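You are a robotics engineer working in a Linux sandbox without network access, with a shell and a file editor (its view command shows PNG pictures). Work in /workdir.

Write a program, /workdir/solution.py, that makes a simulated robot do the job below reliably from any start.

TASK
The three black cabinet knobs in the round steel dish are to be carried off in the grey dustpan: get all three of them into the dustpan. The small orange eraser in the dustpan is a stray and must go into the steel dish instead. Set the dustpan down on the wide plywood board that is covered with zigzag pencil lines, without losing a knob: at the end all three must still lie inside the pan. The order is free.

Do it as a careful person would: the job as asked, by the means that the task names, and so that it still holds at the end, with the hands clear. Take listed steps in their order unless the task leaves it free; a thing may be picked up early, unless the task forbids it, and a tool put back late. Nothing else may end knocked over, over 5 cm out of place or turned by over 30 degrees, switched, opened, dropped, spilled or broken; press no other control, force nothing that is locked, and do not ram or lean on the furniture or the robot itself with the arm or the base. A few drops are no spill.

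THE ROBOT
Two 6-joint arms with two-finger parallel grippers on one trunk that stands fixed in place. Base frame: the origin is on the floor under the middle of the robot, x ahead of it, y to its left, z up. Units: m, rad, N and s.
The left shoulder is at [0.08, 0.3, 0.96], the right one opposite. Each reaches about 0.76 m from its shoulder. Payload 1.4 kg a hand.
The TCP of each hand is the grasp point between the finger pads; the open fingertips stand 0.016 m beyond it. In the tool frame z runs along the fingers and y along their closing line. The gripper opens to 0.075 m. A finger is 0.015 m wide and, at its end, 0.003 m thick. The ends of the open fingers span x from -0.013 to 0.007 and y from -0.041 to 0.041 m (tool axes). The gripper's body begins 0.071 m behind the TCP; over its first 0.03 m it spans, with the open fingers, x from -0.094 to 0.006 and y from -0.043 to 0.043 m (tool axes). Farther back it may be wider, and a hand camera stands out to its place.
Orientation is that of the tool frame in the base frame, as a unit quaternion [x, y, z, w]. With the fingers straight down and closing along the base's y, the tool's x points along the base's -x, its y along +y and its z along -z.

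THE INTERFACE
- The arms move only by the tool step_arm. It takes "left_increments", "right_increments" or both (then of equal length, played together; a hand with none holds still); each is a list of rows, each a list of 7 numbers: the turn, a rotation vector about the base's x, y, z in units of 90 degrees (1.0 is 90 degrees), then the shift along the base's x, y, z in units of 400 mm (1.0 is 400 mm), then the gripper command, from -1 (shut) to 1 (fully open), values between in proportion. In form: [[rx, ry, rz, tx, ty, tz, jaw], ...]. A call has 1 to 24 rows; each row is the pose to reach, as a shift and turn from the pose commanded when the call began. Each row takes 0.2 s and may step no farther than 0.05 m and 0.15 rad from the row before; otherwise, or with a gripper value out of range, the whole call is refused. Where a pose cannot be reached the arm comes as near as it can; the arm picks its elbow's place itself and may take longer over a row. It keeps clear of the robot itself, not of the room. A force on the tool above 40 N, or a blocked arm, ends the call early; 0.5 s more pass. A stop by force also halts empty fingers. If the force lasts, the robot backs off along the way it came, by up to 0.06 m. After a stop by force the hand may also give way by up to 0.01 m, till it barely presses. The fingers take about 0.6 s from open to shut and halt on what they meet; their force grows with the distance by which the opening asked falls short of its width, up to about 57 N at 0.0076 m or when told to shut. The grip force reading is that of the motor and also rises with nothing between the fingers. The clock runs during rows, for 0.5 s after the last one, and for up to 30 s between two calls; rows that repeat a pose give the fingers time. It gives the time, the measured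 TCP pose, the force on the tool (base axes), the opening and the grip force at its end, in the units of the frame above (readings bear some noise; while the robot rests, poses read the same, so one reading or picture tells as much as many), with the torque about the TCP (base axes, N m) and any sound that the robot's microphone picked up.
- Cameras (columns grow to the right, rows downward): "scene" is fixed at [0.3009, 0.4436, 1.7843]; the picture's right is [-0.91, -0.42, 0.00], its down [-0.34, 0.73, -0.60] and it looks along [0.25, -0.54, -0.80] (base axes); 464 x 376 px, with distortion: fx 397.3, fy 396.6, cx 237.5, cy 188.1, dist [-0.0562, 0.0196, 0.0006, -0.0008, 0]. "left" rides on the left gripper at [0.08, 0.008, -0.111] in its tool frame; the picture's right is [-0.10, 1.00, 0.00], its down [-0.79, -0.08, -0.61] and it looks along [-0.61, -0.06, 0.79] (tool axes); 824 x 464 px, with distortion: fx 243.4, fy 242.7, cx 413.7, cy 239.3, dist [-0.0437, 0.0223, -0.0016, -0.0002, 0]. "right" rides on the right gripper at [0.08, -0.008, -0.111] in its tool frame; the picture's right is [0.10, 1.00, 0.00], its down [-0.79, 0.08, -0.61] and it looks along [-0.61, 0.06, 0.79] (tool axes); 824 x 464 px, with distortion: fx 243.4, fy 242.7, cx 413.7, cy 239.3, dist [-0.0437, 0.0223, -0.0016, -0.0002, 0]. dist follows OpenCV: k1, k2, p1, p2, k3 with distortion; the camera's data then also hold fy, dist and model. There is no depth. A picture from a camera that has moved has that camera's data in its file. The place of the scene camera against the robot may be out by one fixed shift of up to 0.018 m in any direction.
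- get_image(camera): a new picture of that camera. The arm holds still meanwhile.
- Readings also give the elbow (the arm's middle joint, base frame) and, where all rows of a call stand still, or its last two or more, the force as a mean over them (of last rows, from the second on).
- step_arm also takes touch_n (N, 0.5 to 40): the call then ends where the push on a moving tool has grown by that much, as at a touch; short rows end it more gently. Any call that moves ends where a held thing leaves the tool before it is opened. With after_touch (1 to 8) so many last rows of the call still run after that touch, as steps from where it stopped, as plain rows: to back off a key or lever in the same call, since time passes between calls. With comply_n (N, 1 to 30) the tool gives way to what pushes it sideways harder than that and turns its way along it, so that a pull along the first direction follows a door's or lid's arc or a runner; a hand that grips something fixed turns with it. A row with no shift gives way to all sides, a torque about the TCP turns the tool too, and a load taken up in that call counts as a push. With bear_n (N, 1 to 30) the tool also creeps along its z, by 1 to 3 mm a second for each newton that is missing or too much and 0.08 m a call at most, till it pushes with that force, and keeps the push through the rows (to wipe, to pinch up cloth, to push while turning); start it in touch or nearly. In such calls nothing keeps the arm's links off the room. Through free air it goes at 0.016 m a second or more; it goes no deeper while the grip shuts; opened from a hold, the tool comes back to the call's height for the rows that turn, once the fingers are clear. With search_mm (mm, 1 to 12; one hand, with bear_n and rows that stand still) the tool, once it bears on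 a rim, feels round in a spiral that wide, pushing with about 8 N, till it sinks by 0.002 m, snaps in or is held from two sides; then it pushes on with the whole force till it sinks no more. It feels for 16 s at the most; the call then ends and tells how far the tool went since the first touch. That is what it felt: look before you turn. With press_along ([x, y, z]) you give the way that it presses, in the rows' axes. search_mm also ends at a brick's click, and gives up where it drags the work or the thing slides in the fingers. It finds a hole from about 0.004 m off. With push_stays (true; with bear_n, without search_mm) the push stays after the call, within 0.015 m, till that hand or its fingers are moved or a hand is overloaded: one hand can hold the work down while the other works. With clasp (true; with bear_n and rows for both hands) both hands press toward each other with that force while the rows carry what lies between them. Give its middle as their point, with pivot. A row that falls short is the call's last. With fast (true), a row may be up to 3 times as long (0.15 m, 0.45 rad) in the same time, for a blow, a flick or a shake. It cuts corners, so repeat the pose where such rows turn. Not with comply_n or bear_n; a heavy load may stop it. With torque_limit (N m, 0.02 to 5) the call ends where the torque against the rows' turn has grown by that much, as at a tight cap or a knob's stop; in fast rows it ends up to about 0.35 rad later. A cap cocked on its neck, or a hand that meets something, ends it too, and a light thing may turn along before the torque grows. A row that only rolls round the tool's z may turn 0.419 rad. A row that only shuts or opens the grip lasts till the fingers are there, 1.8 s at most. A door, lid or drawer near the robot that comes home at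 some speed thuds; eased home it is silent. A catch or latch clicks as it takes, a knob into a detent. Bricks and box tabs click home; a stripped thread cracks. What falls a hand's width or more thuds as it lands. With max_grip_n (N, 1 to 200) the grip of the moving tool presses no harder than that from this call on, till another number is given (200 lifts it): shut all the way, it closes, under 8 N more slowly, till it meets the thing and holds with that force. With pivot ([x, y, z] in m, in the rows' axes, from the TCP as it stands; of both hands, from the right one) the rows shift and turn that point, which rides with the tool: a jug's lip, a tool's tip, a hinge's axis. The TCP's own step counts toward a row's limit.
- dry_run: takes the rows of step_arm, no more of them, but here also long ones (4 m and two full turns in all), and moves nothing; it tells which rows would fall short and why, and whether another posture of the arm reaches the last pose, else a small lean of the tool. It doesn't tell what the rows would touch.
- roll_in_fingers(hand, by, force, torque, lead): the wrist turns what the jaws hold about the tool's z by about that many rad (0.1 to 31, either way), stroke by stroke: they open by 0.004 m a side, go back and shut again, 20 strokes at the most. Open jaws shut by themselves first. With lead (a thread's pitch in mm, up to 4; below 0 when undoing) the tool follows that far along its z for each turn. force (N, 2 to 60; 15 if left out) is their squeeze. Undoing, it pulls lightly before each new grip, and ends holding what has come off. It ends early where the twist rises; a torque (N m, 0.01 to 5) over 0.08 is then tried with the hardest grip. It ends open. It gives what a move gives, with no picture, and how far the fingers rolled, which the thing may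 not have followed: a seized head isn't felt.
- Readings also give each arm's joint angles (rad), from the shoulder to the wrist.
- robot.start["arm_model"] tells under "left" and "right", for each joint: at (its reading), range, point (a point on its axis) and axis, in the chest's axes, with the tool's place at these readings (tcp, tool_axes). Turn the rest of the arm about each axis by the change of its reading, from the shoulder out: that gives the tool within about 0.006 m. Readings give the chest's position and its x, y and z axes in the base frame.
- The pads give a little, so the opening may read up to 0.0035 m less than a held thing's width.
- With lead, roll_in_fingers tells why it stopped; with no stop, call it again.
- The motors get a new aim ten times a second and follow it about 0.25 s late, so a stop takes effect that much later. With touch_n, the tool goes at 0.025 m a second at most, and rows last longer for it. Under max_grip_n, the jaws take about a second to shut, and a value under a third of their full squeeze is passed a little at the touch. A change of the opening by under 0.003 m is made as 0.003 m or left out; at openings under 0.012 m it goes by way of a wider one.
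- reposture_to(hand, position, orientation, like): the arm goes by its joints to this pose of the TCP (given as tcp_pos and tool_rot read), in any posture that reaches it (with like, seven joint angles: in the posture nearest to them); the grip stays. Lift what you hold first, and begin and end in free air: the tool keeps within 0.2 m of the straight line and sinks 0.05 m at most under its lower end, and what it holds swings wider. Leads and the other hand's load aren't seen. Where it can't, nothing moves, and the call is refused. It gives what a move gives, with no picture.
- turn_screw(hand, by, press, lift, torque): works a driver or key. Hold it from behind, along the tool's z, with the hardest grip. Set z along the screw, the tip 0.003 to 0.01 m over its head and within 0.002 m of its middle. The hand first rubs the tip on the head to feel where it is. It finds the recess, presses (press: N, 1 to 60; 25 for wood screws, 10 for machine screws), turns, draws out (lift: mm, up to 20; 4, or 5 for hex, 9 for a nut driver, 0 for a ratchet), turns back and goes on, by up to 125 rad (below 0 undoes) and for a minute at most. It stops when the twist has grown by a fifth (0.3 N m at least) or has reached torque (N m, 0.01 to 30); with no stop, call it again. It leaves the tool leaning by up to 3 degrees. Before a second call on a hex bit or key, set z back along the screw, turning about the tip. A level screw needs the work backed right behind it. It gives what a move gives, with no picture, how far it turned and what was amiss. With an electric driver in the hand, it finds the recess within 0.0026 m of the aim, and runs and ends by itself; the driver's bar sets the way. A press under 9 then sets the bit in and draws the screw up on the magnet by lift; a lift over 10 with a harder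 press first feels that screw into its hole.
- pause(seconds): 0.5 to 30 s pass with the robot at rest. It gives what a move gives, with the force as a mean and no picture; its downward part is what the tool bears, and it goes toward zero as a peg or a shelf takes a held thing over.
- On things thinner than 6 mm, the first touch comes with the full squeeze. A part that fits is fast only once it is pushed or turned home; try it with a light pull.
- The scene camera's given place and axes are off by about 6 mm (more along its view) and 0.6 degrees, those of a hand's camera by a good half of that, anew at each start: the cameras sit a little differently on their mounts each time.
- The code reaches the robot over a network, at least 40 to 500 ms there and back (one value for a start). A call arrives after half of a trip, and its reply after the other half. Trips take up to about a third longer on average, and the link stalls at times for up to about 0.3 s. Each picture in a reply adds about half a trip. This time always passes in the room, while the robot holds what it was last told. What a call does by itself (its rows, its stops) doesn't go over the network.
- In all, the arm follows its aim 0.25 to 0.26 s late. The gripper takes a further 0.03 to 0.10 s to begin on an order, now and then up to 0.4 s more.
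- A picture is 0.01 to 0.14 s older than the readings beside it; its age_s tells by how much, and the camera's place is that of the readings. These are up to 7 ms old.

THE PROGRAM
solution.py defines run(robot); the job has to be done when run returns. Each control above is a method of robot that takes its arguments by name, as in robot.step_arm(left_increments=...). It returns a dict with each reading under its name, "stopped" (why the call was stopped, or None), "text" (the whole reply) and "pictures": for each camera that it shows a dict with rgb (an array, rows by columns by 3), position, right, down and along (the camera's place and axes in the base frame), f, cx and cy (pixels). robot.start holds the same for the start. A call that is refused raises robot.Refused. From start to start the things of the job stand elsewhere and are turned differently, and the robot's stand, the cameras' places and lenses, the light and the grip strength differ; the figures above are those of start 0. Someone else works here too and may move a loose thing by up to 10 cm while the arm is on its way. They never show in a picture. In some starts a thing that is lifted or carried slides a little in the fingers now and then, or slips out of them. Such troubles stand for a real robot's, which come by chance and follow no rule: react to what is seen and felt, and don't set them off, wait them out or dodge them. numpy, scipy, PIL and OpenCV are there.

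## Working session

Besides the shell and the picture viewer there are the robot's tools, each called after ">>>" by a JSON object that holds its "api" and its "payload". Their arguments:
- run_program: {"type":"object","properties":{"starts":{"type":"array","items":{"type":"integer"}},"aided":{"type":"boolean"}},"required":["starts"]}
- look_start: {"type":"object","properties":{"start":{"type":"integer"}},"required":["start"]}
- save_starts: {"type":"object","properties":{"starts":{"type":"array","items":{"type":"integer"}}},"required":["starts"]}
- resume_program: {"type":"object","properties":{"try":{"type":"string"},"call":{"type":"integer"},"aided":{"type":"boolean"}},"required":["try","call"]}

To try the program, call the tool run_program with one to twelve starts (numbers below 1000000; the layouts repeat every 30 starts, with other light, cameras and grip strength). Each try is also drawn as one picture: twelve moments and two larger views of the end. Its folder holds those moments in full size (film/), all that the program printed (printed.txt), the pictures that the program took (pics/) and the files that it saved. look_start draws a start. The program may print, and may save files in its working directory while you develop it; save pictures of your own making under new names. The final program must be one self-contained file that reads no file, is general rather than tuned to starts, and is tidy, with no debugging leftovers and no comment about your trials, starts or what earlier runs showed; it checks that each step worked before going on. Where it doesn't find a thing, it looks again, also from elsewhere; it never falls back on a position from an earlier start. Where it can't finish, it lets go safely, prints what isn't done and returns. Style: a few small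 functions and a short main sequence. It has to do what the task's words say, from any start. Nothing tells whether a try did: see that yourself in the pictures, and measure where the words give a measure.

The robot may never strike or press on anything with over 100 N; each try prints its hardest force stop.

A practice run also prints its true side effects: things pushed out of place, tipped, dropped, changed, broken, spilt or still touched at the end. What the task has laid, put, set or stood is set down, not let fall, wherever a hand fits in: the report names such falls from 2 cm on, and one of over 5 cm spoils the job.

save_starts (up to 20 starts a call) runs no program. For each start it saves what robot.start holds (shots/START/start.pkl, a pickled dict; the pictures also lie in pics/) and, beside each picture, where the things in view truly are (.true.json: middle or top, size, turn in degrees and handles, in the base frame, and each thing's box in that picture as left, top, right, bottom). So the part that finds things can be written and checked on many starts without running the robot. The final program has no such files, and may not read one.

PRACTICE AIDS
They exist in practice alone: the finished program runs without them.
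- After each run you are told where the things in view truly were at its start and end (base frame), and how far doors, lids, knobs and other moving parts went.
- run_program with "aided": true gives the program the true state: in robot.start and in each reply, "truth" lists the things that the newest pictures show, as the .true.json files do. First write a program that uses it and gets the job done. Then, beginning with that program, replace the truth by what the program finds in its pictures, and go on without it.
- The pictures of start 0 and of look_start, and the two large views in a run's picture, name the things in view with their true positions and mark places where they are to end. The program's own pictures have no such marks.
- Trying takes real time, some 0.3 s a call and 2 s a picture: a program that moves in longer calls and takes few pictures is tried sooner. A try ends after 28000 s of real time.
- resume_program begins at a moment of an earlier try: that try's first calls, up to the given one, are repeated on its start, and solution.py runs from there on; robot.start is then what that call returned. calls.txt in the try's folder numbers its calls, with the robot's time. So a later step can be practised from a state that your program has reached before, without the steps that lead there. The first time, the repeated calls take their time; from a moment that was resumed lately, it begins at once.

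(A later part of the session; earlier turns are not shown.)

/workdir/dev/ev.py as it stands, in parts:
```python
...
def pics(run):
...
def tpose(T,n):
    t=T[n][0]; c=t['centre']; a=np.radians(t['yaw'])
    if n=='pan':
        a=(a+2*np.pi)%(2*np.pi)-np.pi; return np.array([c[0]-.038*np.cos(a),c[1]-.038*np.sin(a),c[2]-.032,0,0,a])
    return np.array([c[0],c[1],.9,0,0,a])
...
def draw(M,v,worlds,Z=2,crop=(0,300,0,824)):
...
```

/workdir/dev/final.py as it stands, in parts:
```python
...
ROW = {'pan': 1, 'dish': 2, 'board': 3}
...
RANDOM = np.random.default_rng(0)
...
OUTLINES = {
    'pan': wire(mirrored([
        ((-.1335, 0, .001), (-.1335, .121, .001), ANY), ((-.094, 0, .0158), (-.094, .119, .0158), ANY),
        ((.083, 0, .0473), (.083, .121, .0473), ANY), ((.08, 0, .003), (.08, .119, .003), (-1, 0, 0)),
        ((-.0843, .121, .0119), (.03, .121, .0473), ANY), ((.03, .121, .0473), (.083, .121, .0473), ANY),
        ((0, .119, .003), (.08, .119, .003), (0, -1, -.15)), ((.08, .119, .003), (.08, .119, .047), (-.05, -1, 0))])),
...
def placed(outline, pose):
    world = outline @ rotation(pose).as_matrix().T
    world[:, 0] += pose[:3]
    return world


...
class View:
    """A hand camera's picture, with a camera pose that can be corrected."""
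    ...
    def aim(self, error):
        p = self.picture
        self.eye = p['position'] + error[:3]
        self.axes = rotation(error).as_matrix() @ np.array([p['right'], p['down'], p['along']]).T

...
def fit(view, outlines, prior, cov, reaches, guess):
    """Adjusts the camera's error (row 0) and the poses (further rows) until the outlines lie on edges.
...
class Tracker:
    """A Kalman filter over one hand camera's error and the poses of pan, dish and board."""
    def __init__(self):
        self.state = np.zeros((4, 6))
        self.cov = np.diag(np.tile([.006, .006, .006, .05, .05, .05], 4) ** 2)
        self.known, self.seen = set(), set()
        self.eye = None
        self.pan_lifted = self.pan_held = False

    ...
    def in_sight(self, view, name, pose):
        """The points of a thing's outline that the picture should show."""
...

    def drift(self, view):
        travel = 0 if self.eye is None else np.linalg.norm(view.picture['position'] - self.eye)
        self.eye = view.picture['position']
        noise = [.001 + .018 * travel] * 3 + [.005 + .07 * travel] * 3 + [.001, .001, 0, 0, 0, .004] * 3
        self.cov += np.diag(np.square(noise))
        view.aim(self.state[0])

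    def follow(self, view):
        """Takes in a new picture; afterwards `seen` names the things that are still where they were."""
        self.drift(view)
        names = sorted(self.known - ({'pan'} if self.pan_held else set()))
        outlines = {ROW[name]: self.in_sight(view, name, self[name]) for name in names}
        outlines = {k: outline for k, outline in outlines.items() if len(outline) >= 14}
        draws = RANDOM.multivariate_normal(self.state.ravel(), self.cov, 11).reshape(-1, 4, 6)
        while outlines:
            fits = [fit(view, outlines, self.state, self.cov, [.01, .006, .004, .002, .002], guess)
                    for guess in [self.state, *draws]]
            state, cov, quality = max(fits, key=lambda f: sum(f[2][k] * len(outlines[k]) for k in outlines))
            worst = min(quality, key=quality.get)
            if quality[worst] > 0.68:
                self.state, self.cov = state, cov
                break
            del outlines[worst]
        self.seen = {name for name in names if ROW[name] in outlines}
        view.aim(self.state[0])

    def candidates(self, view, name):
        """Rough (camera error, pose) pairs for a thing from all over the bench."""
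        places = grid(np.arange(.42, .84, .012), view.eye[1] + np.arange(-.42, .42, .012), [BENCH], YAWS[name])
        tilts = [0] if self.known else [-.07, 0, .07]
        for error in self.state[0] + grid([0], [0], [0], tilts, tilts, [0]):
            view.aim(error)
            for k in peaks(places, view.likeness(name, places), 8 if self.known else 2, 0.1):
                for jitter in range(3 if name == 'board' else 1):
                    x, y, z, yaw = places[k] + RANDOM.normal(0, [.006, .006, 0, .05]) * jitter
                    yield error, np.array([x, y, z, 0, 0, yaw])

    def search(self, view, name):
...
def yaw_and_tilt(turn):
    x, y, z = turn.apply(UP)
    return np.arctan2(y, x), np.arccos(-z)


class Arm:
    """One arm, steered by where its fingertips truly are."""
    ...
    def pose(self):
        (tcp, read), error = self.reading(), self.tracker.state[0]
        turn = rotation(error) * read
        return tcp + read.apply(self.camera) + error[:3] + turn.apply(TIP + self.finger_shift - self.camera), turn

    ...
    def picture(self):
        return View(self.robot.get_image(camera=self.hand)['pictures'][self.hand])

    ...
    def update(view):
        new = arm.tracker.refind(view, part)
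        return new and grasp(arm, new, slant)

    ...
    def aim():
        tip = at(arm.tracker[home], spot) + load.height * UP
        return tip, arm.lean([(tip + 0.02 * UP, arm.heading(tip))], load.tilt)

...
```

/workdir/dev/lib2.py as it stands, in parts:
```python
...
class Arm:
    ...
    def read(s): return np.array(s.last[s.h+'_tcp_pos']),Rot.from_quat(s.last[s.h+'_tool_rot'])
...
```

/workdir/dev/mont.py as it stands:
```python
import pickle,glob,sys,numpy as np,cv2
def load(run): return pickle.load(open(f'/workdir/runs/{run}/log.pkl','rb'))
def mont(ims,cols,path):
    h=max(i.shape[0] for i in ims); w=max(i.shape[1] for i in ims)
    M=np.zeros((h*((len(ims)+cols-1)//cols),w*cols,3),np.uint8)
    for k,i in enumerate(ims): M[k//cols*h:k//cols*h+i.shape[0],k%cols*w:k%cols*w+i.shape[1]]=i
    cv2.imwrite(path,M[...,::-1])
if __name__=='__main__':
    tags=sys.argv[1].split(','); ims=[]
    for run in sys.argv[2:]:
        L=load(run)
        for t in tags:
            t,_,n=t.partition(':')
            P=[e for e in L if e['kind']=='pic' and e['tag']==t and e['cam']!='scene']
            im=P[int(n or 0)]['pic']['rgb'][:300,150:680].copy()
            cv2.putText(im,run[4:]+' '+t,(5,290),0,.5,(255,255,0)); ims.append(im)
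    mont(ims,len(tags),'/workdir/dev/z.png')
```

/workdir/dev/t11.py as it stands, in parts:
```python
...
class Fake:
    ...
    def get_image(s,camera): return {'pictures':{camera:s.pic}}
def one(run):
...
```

```bash
cd /workdir/dev && python - <<'EOF'
import pickle,numpy as np
np.set_printoptions(suppress=True,linewidth=190)
R=pickle.load(open('t11.pkl','rb'))
for r in R:
    if r[0]=='finger': print(np.round(r[1:-2],2),r[-2:])
for r in R:
    if r[0].endswith('pan') and (r[2]<.8 or max(abs(r[4]),abs(r[5]),abs(r[6]))>6.5): print(r[0],np.round(np.array(r[1:-2],float),2),r[-2:])
EOF
grep -h fingers ../runs/00[56]_start*/printed.txt; sed -n 1,60p vis.py
```

```text
[ 0.96  2.11 -5.92 -3.86] ('005_start0', 0)
[ 0.95  4.72 -1.89 -2.02] ('005_start0', 1)
[ 0.97  0.85  4.49 -0.71] ('005_start15', 0)
[ 0.96 -3.51  5.87  4.58] ('005_start15', 1)
[ 0.97 -0.91  3.29  0.88] ('005_start3', 0)
[ 0.95 -2.9  -1.61 -4.  ] ('005_start3', 1)
[ 0.97 -1.35  1.48  0.66] ('006_start1', 0)
[ 0.97  3.45  0.29 -2.58] ('006_start1', 1)
[ 0.97  1.94 -0.28  1.12] ('006_start10', 0)
[ 0.95  0.29  1.7  -4.17] ('006_start10', 1)
[ 0.97  5.01  0.84 -0.82] ('006_start14', 0)
[ 0.97  6.48  0.33 -3.54] ('006_start14', 1)
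[ 0.97  0.51  1.97 -0.34] ('006_start21', 0)
[ 0.95  0.34 -0.59 -4.56] ('006_start21', 1)
[ 0.97 -2.13 -0.01  3.16] ('006_start22', 0)
[ 0.95  0.88 -4.02 -0.36] ('006_start22', 1)
[ 0.97  2.1  -3.41 -3.76] ('006_start5', 0)
[0.96 2.89 1.58 3.02] ('006_start5', 1)
[ 0.97  2.87  2.5  -5.77] ('006_start7', 0)
[ 0.98 -0.78 -2.2  -3.89] ('006_start7', 1)
[ 0.96  1.45 -1.09 -3.34] ('006_start8', 0)
[ 0.96 -1.45  1.02 -0.61] ('006_start8', 1)
put_hoverl pan [ 1.    0.74 89.    3.6  -0.71  0.17  0.13] ('005_start15', 13)
put_hoverl pan [  1.     0.91 122.    -0.13  -6.97  -0.57   0.12] ('005_start15', 20)
put_hoverl pan [  1.     0.76 119.     6.68  16.4   -3.88   0.12] ('006_start1', 6)
put_hoverl pan [ 1.    0.73 97.    9.78 18.93 -4.87  0.11] ('006_start1', 15)
overl pan [  1.     0.65 161.    -5.93 -19.82   1.37   0.59] ('006_start1', 17)
knob_hoverl pan [  1.     0.76 130.    -7.71 -18.94   3.15   0.19] ('006_start1', 18)
knob_nearl pan [  1.     0.75 106.    -6.04 -18.09   5.39   0.18] ('006_start1', 19)
put_hoverl pan [  0.     0.62 122.    -0.74 -25.12   8.57   0.3 ] ('006_start1', 22)
overl pan [  1.     0.82 180.    -6.02 -18.12   2.74   0.19] ('006_start1', 24)
eraser_hoverl pan [  1.     0.69 126.     4.94 -12.18  -3.27   0.18] ('006_start1', 25)
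eraser_nearl pan [  0.     0.66 113.     7.95  -9.32  -3.5    0.31] ('006_start1', 26)
dish_hoverl pan [  1.     0.77 134.     4.29  -8.9   -5.     0.19] ('006_start1', 29)
put_hoverl pan [  0.     0.6   99.     5.   -30.46  -4.4    0.12] ('006_start21', 13)
overl pan [  1.     0.81 162.     2.19 -20.01  -4.09   0.38] ('006_start21', 15)
knob_hoverl pan [  1.     0.74 123.    -2.41 -13.12   3.95   0.18] ('006_start21', 16)
knob_nearl pan [  1.     0.73 109.     0.82 -13.22   2.09   0.18] ('006_start21', 17)
overl pan [  1.     0.91 159.    -1.9  -12.17   1.02   0.19] ('006_start21', 22)
overr pan [  1.     0.63 174.     3.12  -1.99  -0.19   0.64] ('006_start21', 30)
wall_hoverr pan [  0.     0.68 116.    -6.01  10.84   4.21   0.3 ] ('006_start5', 31)
wall_hoverr pan [  0.     0.69 121.    -5.4    9.3    3.71   0.3 ] ('006_start7', 31)
put_hoverl pan [ 0.    0.64 94.   -3.86 -6.72  6.66  0.12] ('006_start8', 13)
knob_nearl pan [ 1.    0.84 84.   -0.32 -4.6  -6.68  0.19] ('006_start8', 19)
fingers left [-2.   6.2  4. ] 0.8676279241388495 66
fingers right [-4.6  1.8  2. ] 0.8692402695164536 66
fingers left [-0.6 -4.9 -0. ] 0.8845103292754202 66
fingers right [ 3.9 -4.6 -5.3] 0.8631561163699988 66
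fingers left [ 1.6 -3.4 -0.7] 0.8769816196326053 66
fingers right [3.2 1.7 4. ] 0.8727841810746626 66
fingers left [ 1.4 -2.  -1.9] 0.8696179245457505 66
fingers right [-4.   0.2  2.4] 0.8651298176158558 66
fingers left [-2.1  0.  -1.9] 0.8646684704404889 66
fingers right [-0.9 -1.3  4.5] 0.8545182545979818 66
fingers left [-5.1 -1.5  0.4] 0.882499174638228 66
fingers right [-6.9  0.2  3.8] 0.879043232310902 66
fingers left [-0.2 -2.2  0.8] 0.8835972294662938 66
fingers right [-0.6  0.5  5.2] 0.870721470225941 66
fingers left [ 2.7  0.5 -3.6] 0.882723028009588 66
fingers right [-0.7  4.1  0.7] 0.871528047503847 66
fingers left [-2.3  2.7  3.6] 0.8693888115160393 66
fingers right [-2.8 -1.1 -3.9] 0.8671102812795928 66
fingers left [-2.8 -2.6  5.5] 0.8847663763797644 66
fingers right [0.4 2.2 3.9] 0.8835800633285985 66
fingers left [-0.7  0.8  2.9] 0.8735155625776811 66
fingers right [ 0.7 -1.2  1.5] 0.8790428855202415 66
import cv2
import numpy as np
from scipy.spatial.transform import Rotation as Rot

class View:
    def __init__(self, pic, blind=None):
        self.pic = pic
        self.axes = Rot.from_matrix(np.array([pic['right'], pic['down'], pic['along']]).T)
        self.place = np.array(pic['position'], float)
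        self.log = np.log(cv2.GaussianBlur(pic['rgb'].astype(np.float32), (0, 0), 0.7) + 15)
        self.usable = np.zeros(pic['rgb'].shape[:2], np.uint8)
        self.usable[3:-3, 3:-3] = 1

    def project(self, points, error=np.zeros(6)):
        p = self.pic
        c = (points - self.place - error[3:]) @ (Rot.from_rotvec(error[:3]) * self.axes).as_matrix()
        depth = np.maximum(c[..., 2], 1e-3)
        x, y = c[..., 0] / depth, c[..., 1] / depth
        k1, k2, p1, p2, k3 = p['dist']
        r = x * x + y * y
        gain = 1 + r * (k1 + r * (k2 + r * k3))
        u = x * gain + 2 * p1 * x * y + p2 * (r + 2 * x * x)
        v = y * gain + 2 * p2 * x * y + p1 * (r + 2 * y * y)
        uv = np.stack([p['f'] * u + p['cx'], p['fy'] * v + p['cy']], -1)
        return np.where((r < 5)[..., None], uv, -50.0)

def sample(image, uv):
    flat = uv.reshape(-1, uv.shape[-2], 2).astype(np.float32)
    out = cv2.remap(image, flat, None, cv2.INTER_LINEAR)
    return out.reshape(uv.shape[:-1] + image.shape[2:])

def wire(segments, gap=0.008):
    rows = []
    for a, b, face in segments:
        a, b = np.array(a, float), np.array(b, float)
        n = max(2, int(np.linalg.norm(b - a) / gap))
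        rows += [[a + (b - a) * (k + 0.5) / n, (b - a) / np.linalg.norm(b - a), face] for k in range(n)]
    return np.array(rows, float)

def posed(model, pose, z=0.9):
    out = model @ Rot.from_rotvec([0, 0, pose[2]]).as_matrix().T
    out[:, 0] += [pose[0], pose[1], z]
    return out

def edges(view, world, error, reach):
    uv = view.project(world[:, 0], error)
    along = view.project(world[:, 0] + 1e-3 * world[:, 1], error) - uv
    normal = along[:, ::-1] * [1, -1] / (np.linalg.norm(along, axis=1, keepdims=True) + 1e-9)
    steps = np.arange(-reach - 1, reach + 1.1, 0.5)
    line = uv[:, None] + steps[:, None] * normal[:, None]
    seen = (sample(view.usable, line).min(1) > 0) & (((view.place - world[:, 0]) * world[:, 2]).sum(1) >= 0)
    t = normal[:, None, ::-1] * [1, -1]
    profile = sum(sample(view.log, line + k * t) for k in (-1.5, 0, 1.5)) / 3
    d = profile[:, 4:] - profile[:, :-4]
    strength = np.hypot(d.mean(2), 2.5 * (d[..., 0] - d[..., 2]))
    steps = steps[2:-2]
    best = (np.sqrt(strength) * (1 - 0.4 * (steps / reach) ** 2)).argmax(1)
    best_s = strength[np.arange(len(uv)), best]
    return uv + steps[best, None] * normal, normal, seen * best_s / (best_s + 0.08), seen
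```

```bash
cd /workdir/dev && cat > t12.py <<'EOF'
from ev import *
import final as M
np.set_printoptions(suppress=True,linewidth=190)
GT=pickle.load(open('gt.pkl','rb'))
ims=[]
for run,idx in (('006_start1',[6,15,22]),('006_start5',[31]),('006_start8',[13]),('005_start15',[13])):
    P=list(pics(run)); G={g[0]:g[3] for g in GT[run]}
    for i in idx:
        j=max(k for k in G if k<i and P[k]['cam']==P[i]['cam'])
        d=G[i]-G[j]; print(run,i,P[i]['tag'],j,P[j]['tag'],(d[:3]*1000).round(1),np.degrees(d[3:]).round(2),np.linalg.norm(P[i]['pic']['position']-P[j]['pic']['position']).round(3),tpose(P[i]['T'],'pan').round(3))
        v=M.View(P[i]['pic']); v.aim(G[i]); v.place=v.eye
        ims.append(draw(M,v,[M.placed(M.OUTLINES[n],tpose(P[i]['T'],n)) for n in M.OUTLINES],Z=1))
mont(ims,2,'z.png')
EOF
python t12.py
```

```text
006_start1 6 put_hover 3 knob_near [  1.6 -11.    0.3] [1.82 1.63 0.68] 0.144 [ 0.56 -0.02  0.9   0.    0.    0.  ]
006_start1 15 put_hover 12 knob_near [ 6.  -4.9 -1.4] [ 1.21  1.9  -1.81] 0.191 [ 0.56 -0.02  0.9   0.    0.    0.  ]
006_start1 22 put_hover 19 knob_near [ 0.4 -0.1 -6.6] [ 2.44 -2.31  0.87] 0.162 [ 0.559 -0.02   0.9    0.     0.     0.   ]
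006_start5 31 wall_hover 30 over [-0.  -6.3 -3. ] [-1.99  0.89  0.2 ] 0.293 [0.61 0.08 0.9  0.   0.   0.  ]
006_start8 13 put_hover 10 knob_near [ -1.7   0.3 -10.5] [ 2.23 -3.16  0.64] 0.213 [0.56 0.08 0.9  0.   0.   0.  ]
005_start15 13 put_hover 10 knob_near [ 3.4  5.3 -7.5] [1.1  1.52 0.67] 0.223 [ 0.56 -0.02  0.9   0.    0.    0.  ]
```

View /workdir/dev/z.png

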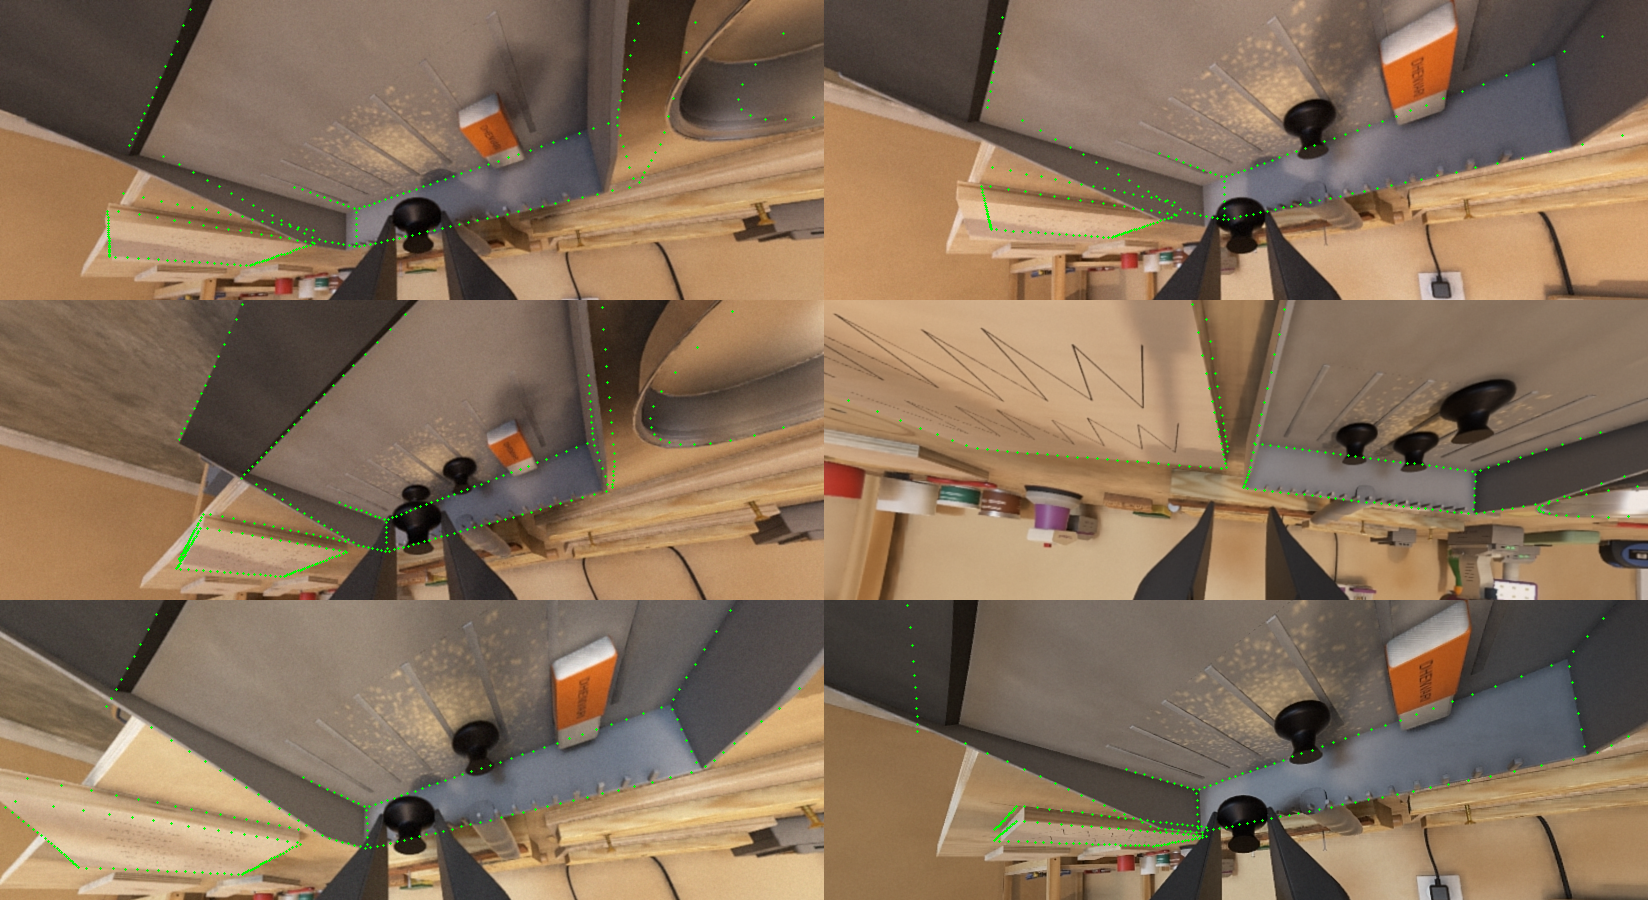

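```bash
cd /workdir/dev && python - <<'EOF'
s=open('final.py').read()
old=s[s.index("    def drift(self, view):"):s.index("    def candidates(self, view, name):")]
new='''    def drift(self, view):
        """The camera's error grows less certain the more the hand has moved."""
        now = np.r_[view.picture['position'], 0.6 * view.picture['along']]
        travel, self.last = 0 if self.last is None else np.linalg.norm(now - self.last), now
        noise = [.001 + .014 * travel] * 3 + [.005 + .07 * travel] * 3 + [.001, .001, 0, 0, 0, .004] * 3
        self.cov += np.diag(np.square(noise))
        view.aim(self.state[0])

    def best_fit(self, view, outlines):
        """Fits from one random guess after another, until the best result is a good one."""
        best, top = None, -1
        for k, guess in enumerate(RANDOM.multivariate_normal(self.state.ravel(), self.cov, 60).reshape(-1, 4, 6)):
            reaches = [.02, .015, .01, .006, .004, .002, .002][2 * (k % 2):]
            result = fit(view, outlines, self.state, self.cov, reaches, guess if k > 1 else self.state)
            score = sum(quality * len(outlines[row]) for row, quality in result[2].items())
            best, top = (result, score) if score > top else (best, top)
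            if k >= 9 and min(best[2].values()) > 0.85:
                break
        return best

    def follow(self, view):
        """Takes in a new picture; afterwards `seen` names the things that are still where they were."""
        self.drift(view)
        names = sorted(self.known - ({'pan'} if self.pan_held else set()))
        outlines = {ROW[name]: self.in_sight(view, name, self[name]) for name in names}
        outlines = {row: outline for row, outline in outlines.items() if len(outline) >= 14}
        while outlines:
            state, cov, quality = self.best_fit(view, outlines)
            worst = min(quality, key=quality.get)
            if quality[worst] > 0.77:
                self.state, self.cov = state, cov
                break
            del outlines[worst]
        self.seen = {name for name in names if ROW[name] in outlines}
        view.aim(self.state[0])

'''
s=s.replace(old,new).replace("        self.eye = None\n        self.pan_lifted","        self.last = None\n        self.pan_lifted")
open('final.py','w').write(s)
EOF
cat > t11b.py <<'EOF'
import pickle,numpy as np
np.set_printoptions(suppress=True,linewidth=190)
R=pickle.load(open('t11.pkl','rb'))
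for r in R:
    if r[0].endswith('pan') and (r[2]<.83 or max(abs(r[4]),abs(r[5]),abs(r[6]))>6.5): print(r[0],np.round(np.array(r[1:-2],float),2),r[-2:])
EOF
export OMP_NUM_THREADS=1 OPENBLAS_NUM_THREADS=1 && time python t11.py | cut -c1-200; python t11b.py
```

```text
dish_hoverl dish 11 min [ 1.    0.91 39.   -1.53 -1.21 -6.03  0.17] med [ 1.    0.95 40.    1.49  0.9  -1.43  0.21] max [ 1.    0.96 40.    5.81  3.85  1.66  1.27]
dish_hoverl pan 11 min [  1.     0.85 104.    -2.74  -4.52  -5.99   0.17] med [  1.     0.87 122.     0.79  -2.26  -1.43   0.21] max [  1.     0.89 139.     4.68   0.71   1.68   1.27]
eraser_hoverl dish 11 min [ 1.    0.95 31.   -2.19  2.76 -1.43  0.19] med [ 1.    0.96 35.   -1.24  3.5  -1.14  0.23] max [ 1.    0.97 38.    0.94  4.1  -0.71  0.35]
eraser_hoverl pan 11 min [  1.     0.86 121.    -1.57  -0.21  -1.41   0.19] med [  1.     0.88 123.    -1.28   0.43  -1.11   0.23] max [  1.     0.92 127.     0.89   0.63  -0.67   0.35]
eraser_nearl dish 11 min [ 1.    0.92 27.   -2.26  2.67 -1.25  0.18] med [ 1.    0.96 29.    0.11  3.5  -0.82  0.2 ] max [ 1.    0.97 31.    3.18  3.87 -0.39  0.25]
eraser_nearl pan 11 min [  1.     0.86 106.    -1.53  -0.11  -1.21   0.18] med [  1.     0.87 111.    -0.54   0.52  -0.79   0.2 ] max [  1.     0.91 117.     2.09   0.87  -0.37   0.25]
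finger 22 min [ 0.95 -3.51 -5.92 -5.77] med [ 0.97  0.87  0.31 -1.42] max [0.98 6.48 5.87 4.58]
knob_hoverl dish 37 min [ 1.    0.85 36.   -3.14 -2.64 -6.04  0.18] med [ 1.    0.93 40.    0.57  2.75 -0.15  0.2 ] max [ 1.    0.96 48.    2.93  5.32  3.25  1.23]
knob_hoverl pan 37 min [  1.     0.85 103.    -6.93  -5.86  -6.02   0.18] med [  1.     0.9  129.    -0.69  -0.35  -0.15   0.2 ] max [  1.     0.93 151.     2.36   1.13   3.25   1.23]
knob_nearl dish 34 min [ 1.    0.85 34.   -1.88 -3.45 -6.79  0.16] med [ 1.    0.93 38.    0.53  1.75  0.13  0.21] max [ 1.    0.96 44.    4.18  4.77  3.5   1.23]
knob_nearl pan 34 min [ 1.    0.82 68.   -5.94 -6.84 -6.75  0.16] med [ 1.    0.86 96.   -0.86 -1.55  0.13  0.21] max [  1.     0.95 115.     3.47   1.34   3.51   1.23]
overl dish 55 min [ 1.    0.87  0.   -3.72 -3.08 -6.35  0.18] med [ 1.    0.91 48.   -0.59  2.95 -1.61  0.21] max [ 1.    0.94 48.    3.01  7.01  2.7   1.36]
overl pan 55 min [ 1.    0.89  0.   -2.59 -5.22 -6.34  0.18] med [  1.     0.91 172.    -0.72  -1.17  -1.61   0.21] max [  1.     0.93 180.     1.15   0.7    2.7    1.36]
overr board 22 min [ 1.    0.86  0.   -8.94 -8.34 -3.42  0.19] med [ 1.    0.93 44.5   1.31  1.38 -0.42  1.53] max [  1.     0.96 126.     6.98   6.57   0.49   2.04]
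overr pan 22 min [ 1.    0.63  0.   -0.51 -2.51 -3.42  0.19] med [ 1.    0.91 78.5   0.45  0.22 -0.41  1.53] max [  1.     0.93 180.     3.19   1.71   0.49   2.04]
parts 55 min [3.   1.   0.61 0.77] med [3.   1.   0.98 2.45] max [ 3.    1.    1.   17.13]
put_hoverl dish 33 min [  0.     0.89   0.   -23.22 -18.05  -6.41   0.12] med [ 0.    0.96  0.   -0.49  2.3  -0.41  0.18] max [ 1.    0.98 21.    3.72 19.67  1.84  0.73]
put_hoverl pan 33 min [ 1.    0.82 85.   -9.35 -7.54 -6.41  0.12] med [  1.     0.88 116.    -0.12  -0.45  -0.41   0.18] max [  1.     0.93 132.     0.57  16.96   1.83   0.73]
wall_hoverr board 11 min [ 0.    0.82 51.   -5.7  -3.33 -1.82  0.18] med [ 1.    0.88 62.   -1.56 -1.6  -1.01  0.22] max [ 1.    0.96 87.    5.36  0.65 -0.12  1.29]
wall_hoverr pan 11 min [  1.     0.88 108.    -1.32  -0.18  -1.82   0.18] med [  1.     0.9  115.     1.42   0.15  -1.     0.22] max [  1.     0.92 118.     3.97   0.35  -0.13   1.29]
wall_nearr board 11 min [ 1.    0.83 46.   -4.76 -3.08 -1.58  0.18] med [ 1.    0.88 61.   -0.26 -1.41 -0.92  0.2 ] max [ 1.    0.93 78.    7.62  1.14 -0.62  1.23]
wall_nearr pan 11 min [  1.     0.85 106.     0.33  -0.05  -1.58   0.18] med [  1.     0.88 109.     1.99   0.26  -0.93   0.2 ] max [  1.     0.92 113.     4.44   1.2   -0.63   1.23]
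knob_nearl pan [ 1.    0.86 95.    0.38 -6.84 -2.68  0.21] ('005_start0', 17)
put_hoverl pan [  1.     0.85 119.    -9.35   4.35   1.83   0.21] ('005_start15', 6)
put_hoverl pan [ 1.    0.82 85.   -0.78 -1.58 -0.52  0.69] ('005_start15', 13)
knob_hoverl pan [  1.     0.91 127.    -6.93   0.13   2.61   0.2 ] ('005_start15', 16)
put_hoverl pan [  1.     0.92 124.    -0.14  -7.54  -0.12   0.14] ('005_start15', 20)
knob_nearl pan [ 1.    0.82 96.    2.02 -3.59  0.38  1.18] ('005_start3', 17)
put_hoverl pan [  1.     0.9  119.    -1.19  15.51  -3.7    0.53] ('006_start1', 6)
put_hoverl pan [ 1.    0.86 93.   -2.2  16.96 -6.41  0.13] ('006_start1', 15)
overr pan [  1.     0.63 174.     3.19  -2.04  -0.11   1.58] ('006_start21', 30)
knob_nearl pan [ 1.    0.83 96.    2.81 -6.3  -1.84  1.13] ('006_start5', 17)
knob_nearl pan [ 1.    0.83 68.   -2.5  -3.05  0.22  0.96] ('006_start8', 10)
knob_nearl pan [ 1.    0.85 84.   -0.24 -4.65 -6.75  1.01] ('006_start8', 19)
real	1m33.433s
user	2m37.336s
sys	0m15.554s
```

```bash
cd /workdir && ls runs/006_start1 runs/006_start1/pics | head -20; head -5 runs/006_start1/calls.txt | cut -c1-200; du -sh runs; df -h /workdir | tail -1
cat > dev/wrap.py <<'EOF'


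# ======================= dev wrapper (not part of the final program) =======================
import pickle as _pk, sys as _sys, time as _time, traceback as _tb
_T = []; _LOG = []; _TRUE = {}; _CALL = [0]; _Q = []
_NAMES = {'dustpan': 'pan', 'steel parts dish': 'dish', 'penciled shelf panel': 'board', 'cabinet knob': 'knob', 'eraser': 'eraser'}
def _w(*a): _T.append(' '.join(str(x) for x in a))
def _r(v, k=1000): return np.round(np.array(v, float) * k).astype(int).tolist()
def _stack():
    f = _sys._getframe(2); out = []
    while f:
        if not f.f_code.co_name.startswith(('_', '<')) and f.f_globals is globals() and f.f_code.co_name not in ('run', 'sort_parts', 'deliver_pan', 'move'): out.append(f.f_code.co_name)
        f = f.f_back
    return '/'.join(out[::-1])
def _truth(o):
    cur = {}
    for t in o.get('truth') or []:
        if t['name'] in _NAMES and 'centre' in t: cur.setdefault(_NAMES[t['name']], []).append(t)
    out = []
    for n, ts in cur.items():
        for t in ts:
            key = (n, tuple(t['centre']), t['tilt'])
            if key not in _SHOWN: _SHOWN.add(key); out.append('%s %s y%d t%d' % (n, _r(t['centre']), t['yaw'], t['tilt']))
    if out: _w('      TRUE', '; '.join(out))
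    _TRUE.update(cur); return cur
_SHOWN = set()
_step, _look, _search, _picture, _best, _refind, _lower, _run = Arm.step, Arm.look, Tracker.search, Arm.picture, Tracker.best_fit, Tracker.refind, Arm.lower, run
def _nstep(s, shift, spin, row=0.03, **kw):
    ok = _step(s, shift, spin, row, **kw); _CALL[0] += 1; o = s.reply; h = s.hand; p, r = s.pose()
    extra = [l[:150] for l in o['text'].split('\n') if not l.startswith(('left_', 'right_', 'time_s', 'chest', 'truth')) and 'joints allow' not in l]
    _w(_CALL[0], '%.0fs' % o['time_s'], h[0], _stack(), 'd', _r(shift), 'at', _r(p), _r(yaw_and_tilt(r), 57.3), 'F', _r(o[h + '_force'], 1), 'Tx', o[h + '_wrist_torque'][0], 'w', s.width, 'q4 %.2f' % o[h + '_joint angles'][3], o['stopped'] or '', extra or '')
    return ok
def _npicture(s):
    o = s.robot.get_image(camera=s.hand); _CALL[0] += 1; p = o['pictures'][s.hand]; s._o = o
    _LOG.append(dict(call=_CALL[0], hand=s.hand, tag=_stack(), truth=o.get('truth'), reply={k: v for k, v in s.reply.items() if k != 'pictures'},
                     pic={k: v for k, v in p.items() if k != 'rgb'}, before=_pk.dumps(s.tracker.__dict__), shift=s.finger_shift.copy(), load=s.load and s.load.name))
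    return View(p)
def _state(t): return ' '.join('%s%s %s y%d t%d' % (n, '' if n in t.seen else '?', _r(t[n][:3]), t[n][5] * 57.3, np.hypot(*t[n][3:5]) * 57.3) for n in sorted(t.known))
def _nlook(s):
    _Q.clear(); t0 = _time.time(); v = _look(s); t = s.tracker; _LOG[-1]['after'] = t.state.copy()
    _w(_CALL[0], '   LOOK', _Q, 'err', _r(t.state[0, :3]), _r(t.state[0, 3:], 573), _state(t), '%.1fs' % (_time.time() - t0)); _truth(s._o)
    return v
def _nbest(s, view, outlines):
    b = _best(s, view, outlines); _Q.append({' PDB'[k]: (round(float(q), 2), len(outlines[k])) for k, q in b[2].items()}); return b
def _nsearch(s, view, name):
    _search(s, view, name); _LOG[-1]['after'] = s.state.copy(); _w('      SEARCH', name, name in s.seen, _state(s))
def _nrefind(s, view, part):
    p = _refind(s, view, part); _w('      FIND', part.name, _r(part.place[:3]), '%.2f' % part.score, '->', p and (_r(p.place[:3]), int(p.place[3] * 57.3), round(float(p.score), 2))); return p
def _nlower(s, *a, **k):
    g = _lower(s, *a, **k); _w('      LOWERED', _r(s.pose()[0] - a[0]))
    if 'truth' in s.robot.start: _npicture(s); _truth(s._o)
    return g
Arm.step, Arm.look, Tracker.search, Arm.picture, Tracker.best_fit, Tracker.refind, Arm.lower = _nstep, _nlook, _nsearch, _npicture, _nbest, _nrefind, _nlower
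def run(robot):
    t0 = _time.time(); _truth(robot.start)
    try: _run(robot)
    except Exception: print(_tb.format_exc()[-900:])
    finally:
        open('trace.txt', 'w').write('\n'.join(_T)); _pk.dump(_LOG, open('log2.pkl', 'wb'))
        print('calls', _CALL[0], 'real %.0fs' % (_time.time() - t0), 'unseen', sum('?' in l for l in _T if 'LOOK' in l), 'searches', sum('SEARCH' in l for l in _T), 'far', sum('out of reach' in l for l in _T))
EOF
cat dev/final.py dev/wrap.py > solution.py; wc -l dev/final.py
```

```text
runs/006_start1:
calls.txt
film
film.png
log.pkl
pics
printed.txt
solution.py

runs/006_start1/pics:
000_left.json
000_left.png
000_right.json
000_right.png
000_scene.json
000_scene.png
006_scene.json
006_scene.png
007_left.json
007_left.png
1 1.5 s step_arm
2 3.4 s step_arm
3 5.0 s step_arm
4 7.0 s step_arm
5 7.3 s get_image
1.1G	runs
/dev/vda        252G  2.6G   79G   4% /
802 dev/final.py
```

>>> {"api": "run_program", "payload": {"starts": [0,21,1], "aided": true}}

```text
start 0: the program ran to its end; ended at 197 s after 168 calls; force stops 0; side effects: none; picture: runs/007_start0/film.png
truly, at the start (base frame, m): cabinet knob middle [0.54, 0.265, 0.926], turned 0.0 degrees; dustpan middle [0.598, 0.03, 0.932], turned -180.0 degrees; cabinet knob middle [0.54, 0.215, 0.926], turned 0.0 degrees; eraser middle [0.6, 0.1, 0.909], turned 0.0 degrees; steel parts dish middle [0.565, 0.24, 0.921], turned 0.0 degrees; cabinet knob middle [0.59, 0.24, 0.926], turned 0.0 degrees; dustpan top [0.56, 0.03, 0.905], turned -180.0 degrees; penciled shelf panel middle [0.598, -0.389, 0.909], turned -70.0 degrees; second nail middle [0.798, -0.134, 0.958], slid to 0.0 (shut 0.0, open 0.026)
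truly, at the end (base frame, m): cabinet knob middle [0.554, -0.378, 0.934], turned -5.0 degrees; dustpan middle [0.618, -0.4, 0.95], turned 163.0 degrees; cabinet knob middle [0.604, -0.392, 0.934], turned -84.0 degrees; eraser middle [0.579, 0.237, 0.92], turned -6.0 degrees; steel parts dish middle [0.565, 0.24, 0.921], turned 0.0 degrees; cabinet knob middle [0.543, -0.438, 0.934], turned -55.0 degrees; dustpan top [0.581, -0.388, 0.923], turned 163.0 degrees; penciled shelf panel middle [0.598, -0.389, 0.909], turned -70.0 degrees; trim strip middle [0.795, -0.074, 0.941], turned -87.0 degrees; pine batten middle [0.807, -0.07, 0.919], turned -94.0 degrees; vise jaw middle [0.526, 0.75, 0.961], slid to 0.05 (shut 0.0, open 0.08)
truly, parts that move: second nail slides from 0 (shut) to 26 (open) mm: 0 at the start, 0 to 0 on the way, 0 at the end; second cleat screw slides from 0 (shut) to 24 (open) mm: 0 at the start, 0 to 0 on the way, 0 at the end; first cleat screw slides from 0 (shut) to 24 (open) mm: 0 at the start, 0 to 0 on the way, 0 at the end; first nail slides from 0 (shut) to 26 (open) mm: 0 at the start, 0 to 0 on the way, 0 at the end; cordless drill chuck turns from 0 (shut) to 360 (open) degrees: 0 at the start, 0 to 0 on the way, 0 at the end; cordless drill trigger slides from 0 (shut) to 8 (open) mm: -0 at the start, -0 to -0 on the way, -0 at the end; vise jaw slides from 0 (shut) to 80 (open) mm: 50 at the start, 50 to 50 on the way, 50 at the end
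calls 168 real 277s unseen 11 searches 4 far 0

start 21: the program ran to its end; ended at 177 s after 174 calls; force stops 0; side effects: none; picture: runs/007_start21/film.png
truly, at the start (base frame, m): cabinet knob middle [0.59, 0.315, 0.926], turned 0.0 degrees; dustpan middle [0.648, 0.08, 0.932], turned -180.0 degrees; cabinet knob middle [0.59, 0.265, 0.926], turned 0.0 degrees; eraser middle [0.65, 0.15, 0.909], turned 0.0 degrees; steel parts dish middle [0.615, 0.29, 0.921], turned 0.0 degrees; cabinet knob middle [0.64, 0.29, 0.926], turned 0.0 degrees; dustpan top [0.61, 0.08, 0.905], turned -180.0 degrees; penciled shelf panel middle [0.669, -0.257, 0.909], turned -94.0 degrees
truly, at the end (base frame, m): cabinet knob middle [0.645, -0.245, 0.934], turned -32.0 degrees; dustpan middle [0.691, -0.27, 0.95], turned 163.0 degrees; cabinet knob middle [0.6, -0.274, 0.935], turned -89.0 degrees; eraser middle [0.624, 0.294, 0.92], turned 0.0 degrees; steel parts dish middle [0.615, 0.29, 0.921], turned 0.0 degrees; cabinet knob middle [0.637, -0.192, 0.935], turned -33.0 degrees; dustpan top [0.655, -0.259, 0.923], turned 163.0 degrees; penciled shelf panel middle [0.669, -0.257, 0.909], turned -94.0 degrees
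truly, parts that move: cordless drill chuck turns from 0 (shut) to 360 (open) degrees: 0 at the start, 0 to 0 on the way, 0 at the end; first cleat screw slides from 0 (shut) to 24 (open) mm: 0 at the start, 0 to 0 on the way, 0 at the end; second cleat screw slides from 0 (shut) to 24 (open) mm: 0 at the start, 0 to 0 on the way, 0 at the end; first nail slides from 0 (shut) to 26 (open) mm: 0 at the start, 0 to 0 on the way, 0 at the end; second nail slides from 0 (shut) to 26 (open) mm: 0 at the start, 0 to 0 on the way, 0 at the end; cordless drill trigger slides from 0 (shut) to 8 (open) mm: -0 at the start, -0 to -0 on the way, -0 at the end
calls 174 real 265s unseen 8 searches 4 far 0

start 1: the program ran to its end; ended at 254 s after 200 calls; force stops 0; side effects: none; picture: runs/007_start1/film.png
truly, at the start (base frame, m): cabinet knob middle [0.54, 0.215, 0.926], turned 0.0 degrees; dustpan middle [0.598, -0.02, 0.932], turned -180.0 degrees; cabinet knob middle [0.54, 0.165, 0.926], turned 0.0 degrees; eraser middle [0.6, 0.05, 0.909], turned 0.0 degrees; steel parts dish middle [0.565, 0.19, 0.921], turned 0.0 degrees; cabinet knob middle [0.59, 0.19, 0.926], turned 0.0 degrees; dustpan top [0.56, -0.02, 0.905], turned -180.0 degrees; penciled shelf panel middle [0.583, -0.418, 0.909], turned 95.0 degrees; second nail middle [0.798, -0.184, 0.958], slid to 0.0 (shut 0.0, open 0.026); trim strip middle [0.795, -0.124, 0.941], turned -87.0 degrees; first cleat screw middle [0.825, 0.223, 0.945], slid to 0.0 (shut 0.0, open 0.024); cleat middle [0.819, 0.153, 0.927], turned -95.0 degrees; pine batten middle [0.807, -0.12, 0.919], turned -94.0 degrees
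truly, at the end (base frame, m): cabinet knob middle [0.565, -0.418, 0.934], turned -11.0 degrees; dustpan middle [0.6, -0.43, 0.95], turned 163.0 degrees; cabinet knob middle [0.52, -0.458, 0.934], turned -99.0 degrees; eraser middle [0.578, 0.185, 0.92], turned -12.0 degrees; steel parts dish middle [0.565, 0.19, 0.921], turned 0.0 degrees; cabinet knob middle [0.536, -0.366, 0.935], turned -38.0 degrees; dustpan top [0.564, -0.418, 0.923], turned 163.0 degrees; penciled shelf panel middle [0.583, -0.418, 0.909], turned 95.0 degrees; vise jaw middle [0.526, 0.7, 0.961], slid to 0.05 (shut 0.0, open 0.08); trim strip middle [0.795, -0.124, 0.941], turned -87.0 degrees; pine batten middle [0.807, -0.12, 0.919], turned -94.0 degrees; cordless drill chuck middle [0.848, 0.46, 1.102], turned to 0.0 degrees (shut 0.0, open 360.0)
truly, parts that move: second nail slides from 0 (shut) to 26 (open) mm: 0 at the start, 0 to 0 on the way, 0 at the end; first cleat screw slides from 0 (shut) to 24 (open) mm: 0 at the start, 0 to 0 on the way, 0 at the end; second cleat screw slides from 0 (shut) to 24 (open) mm: 0 at the start, 0 to 0 on the way, 0 at the end; first nail slides from 0 (shut) to 26 (open) mm: 0 at the start, 0 to 0 on the way, 0 at the end; cordless drill chuck turns from 0 (shut) to 360 (open) degrees: 0 at the start, 0 to 0 on the way, 0 at the end; vise jaw slides from 0 (shut) to 80 (open) mm: 50 at the start, 50 to 50 on the way, 50 at the end
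calls 200 real 377s unseen 11 searches 5 far 3
```

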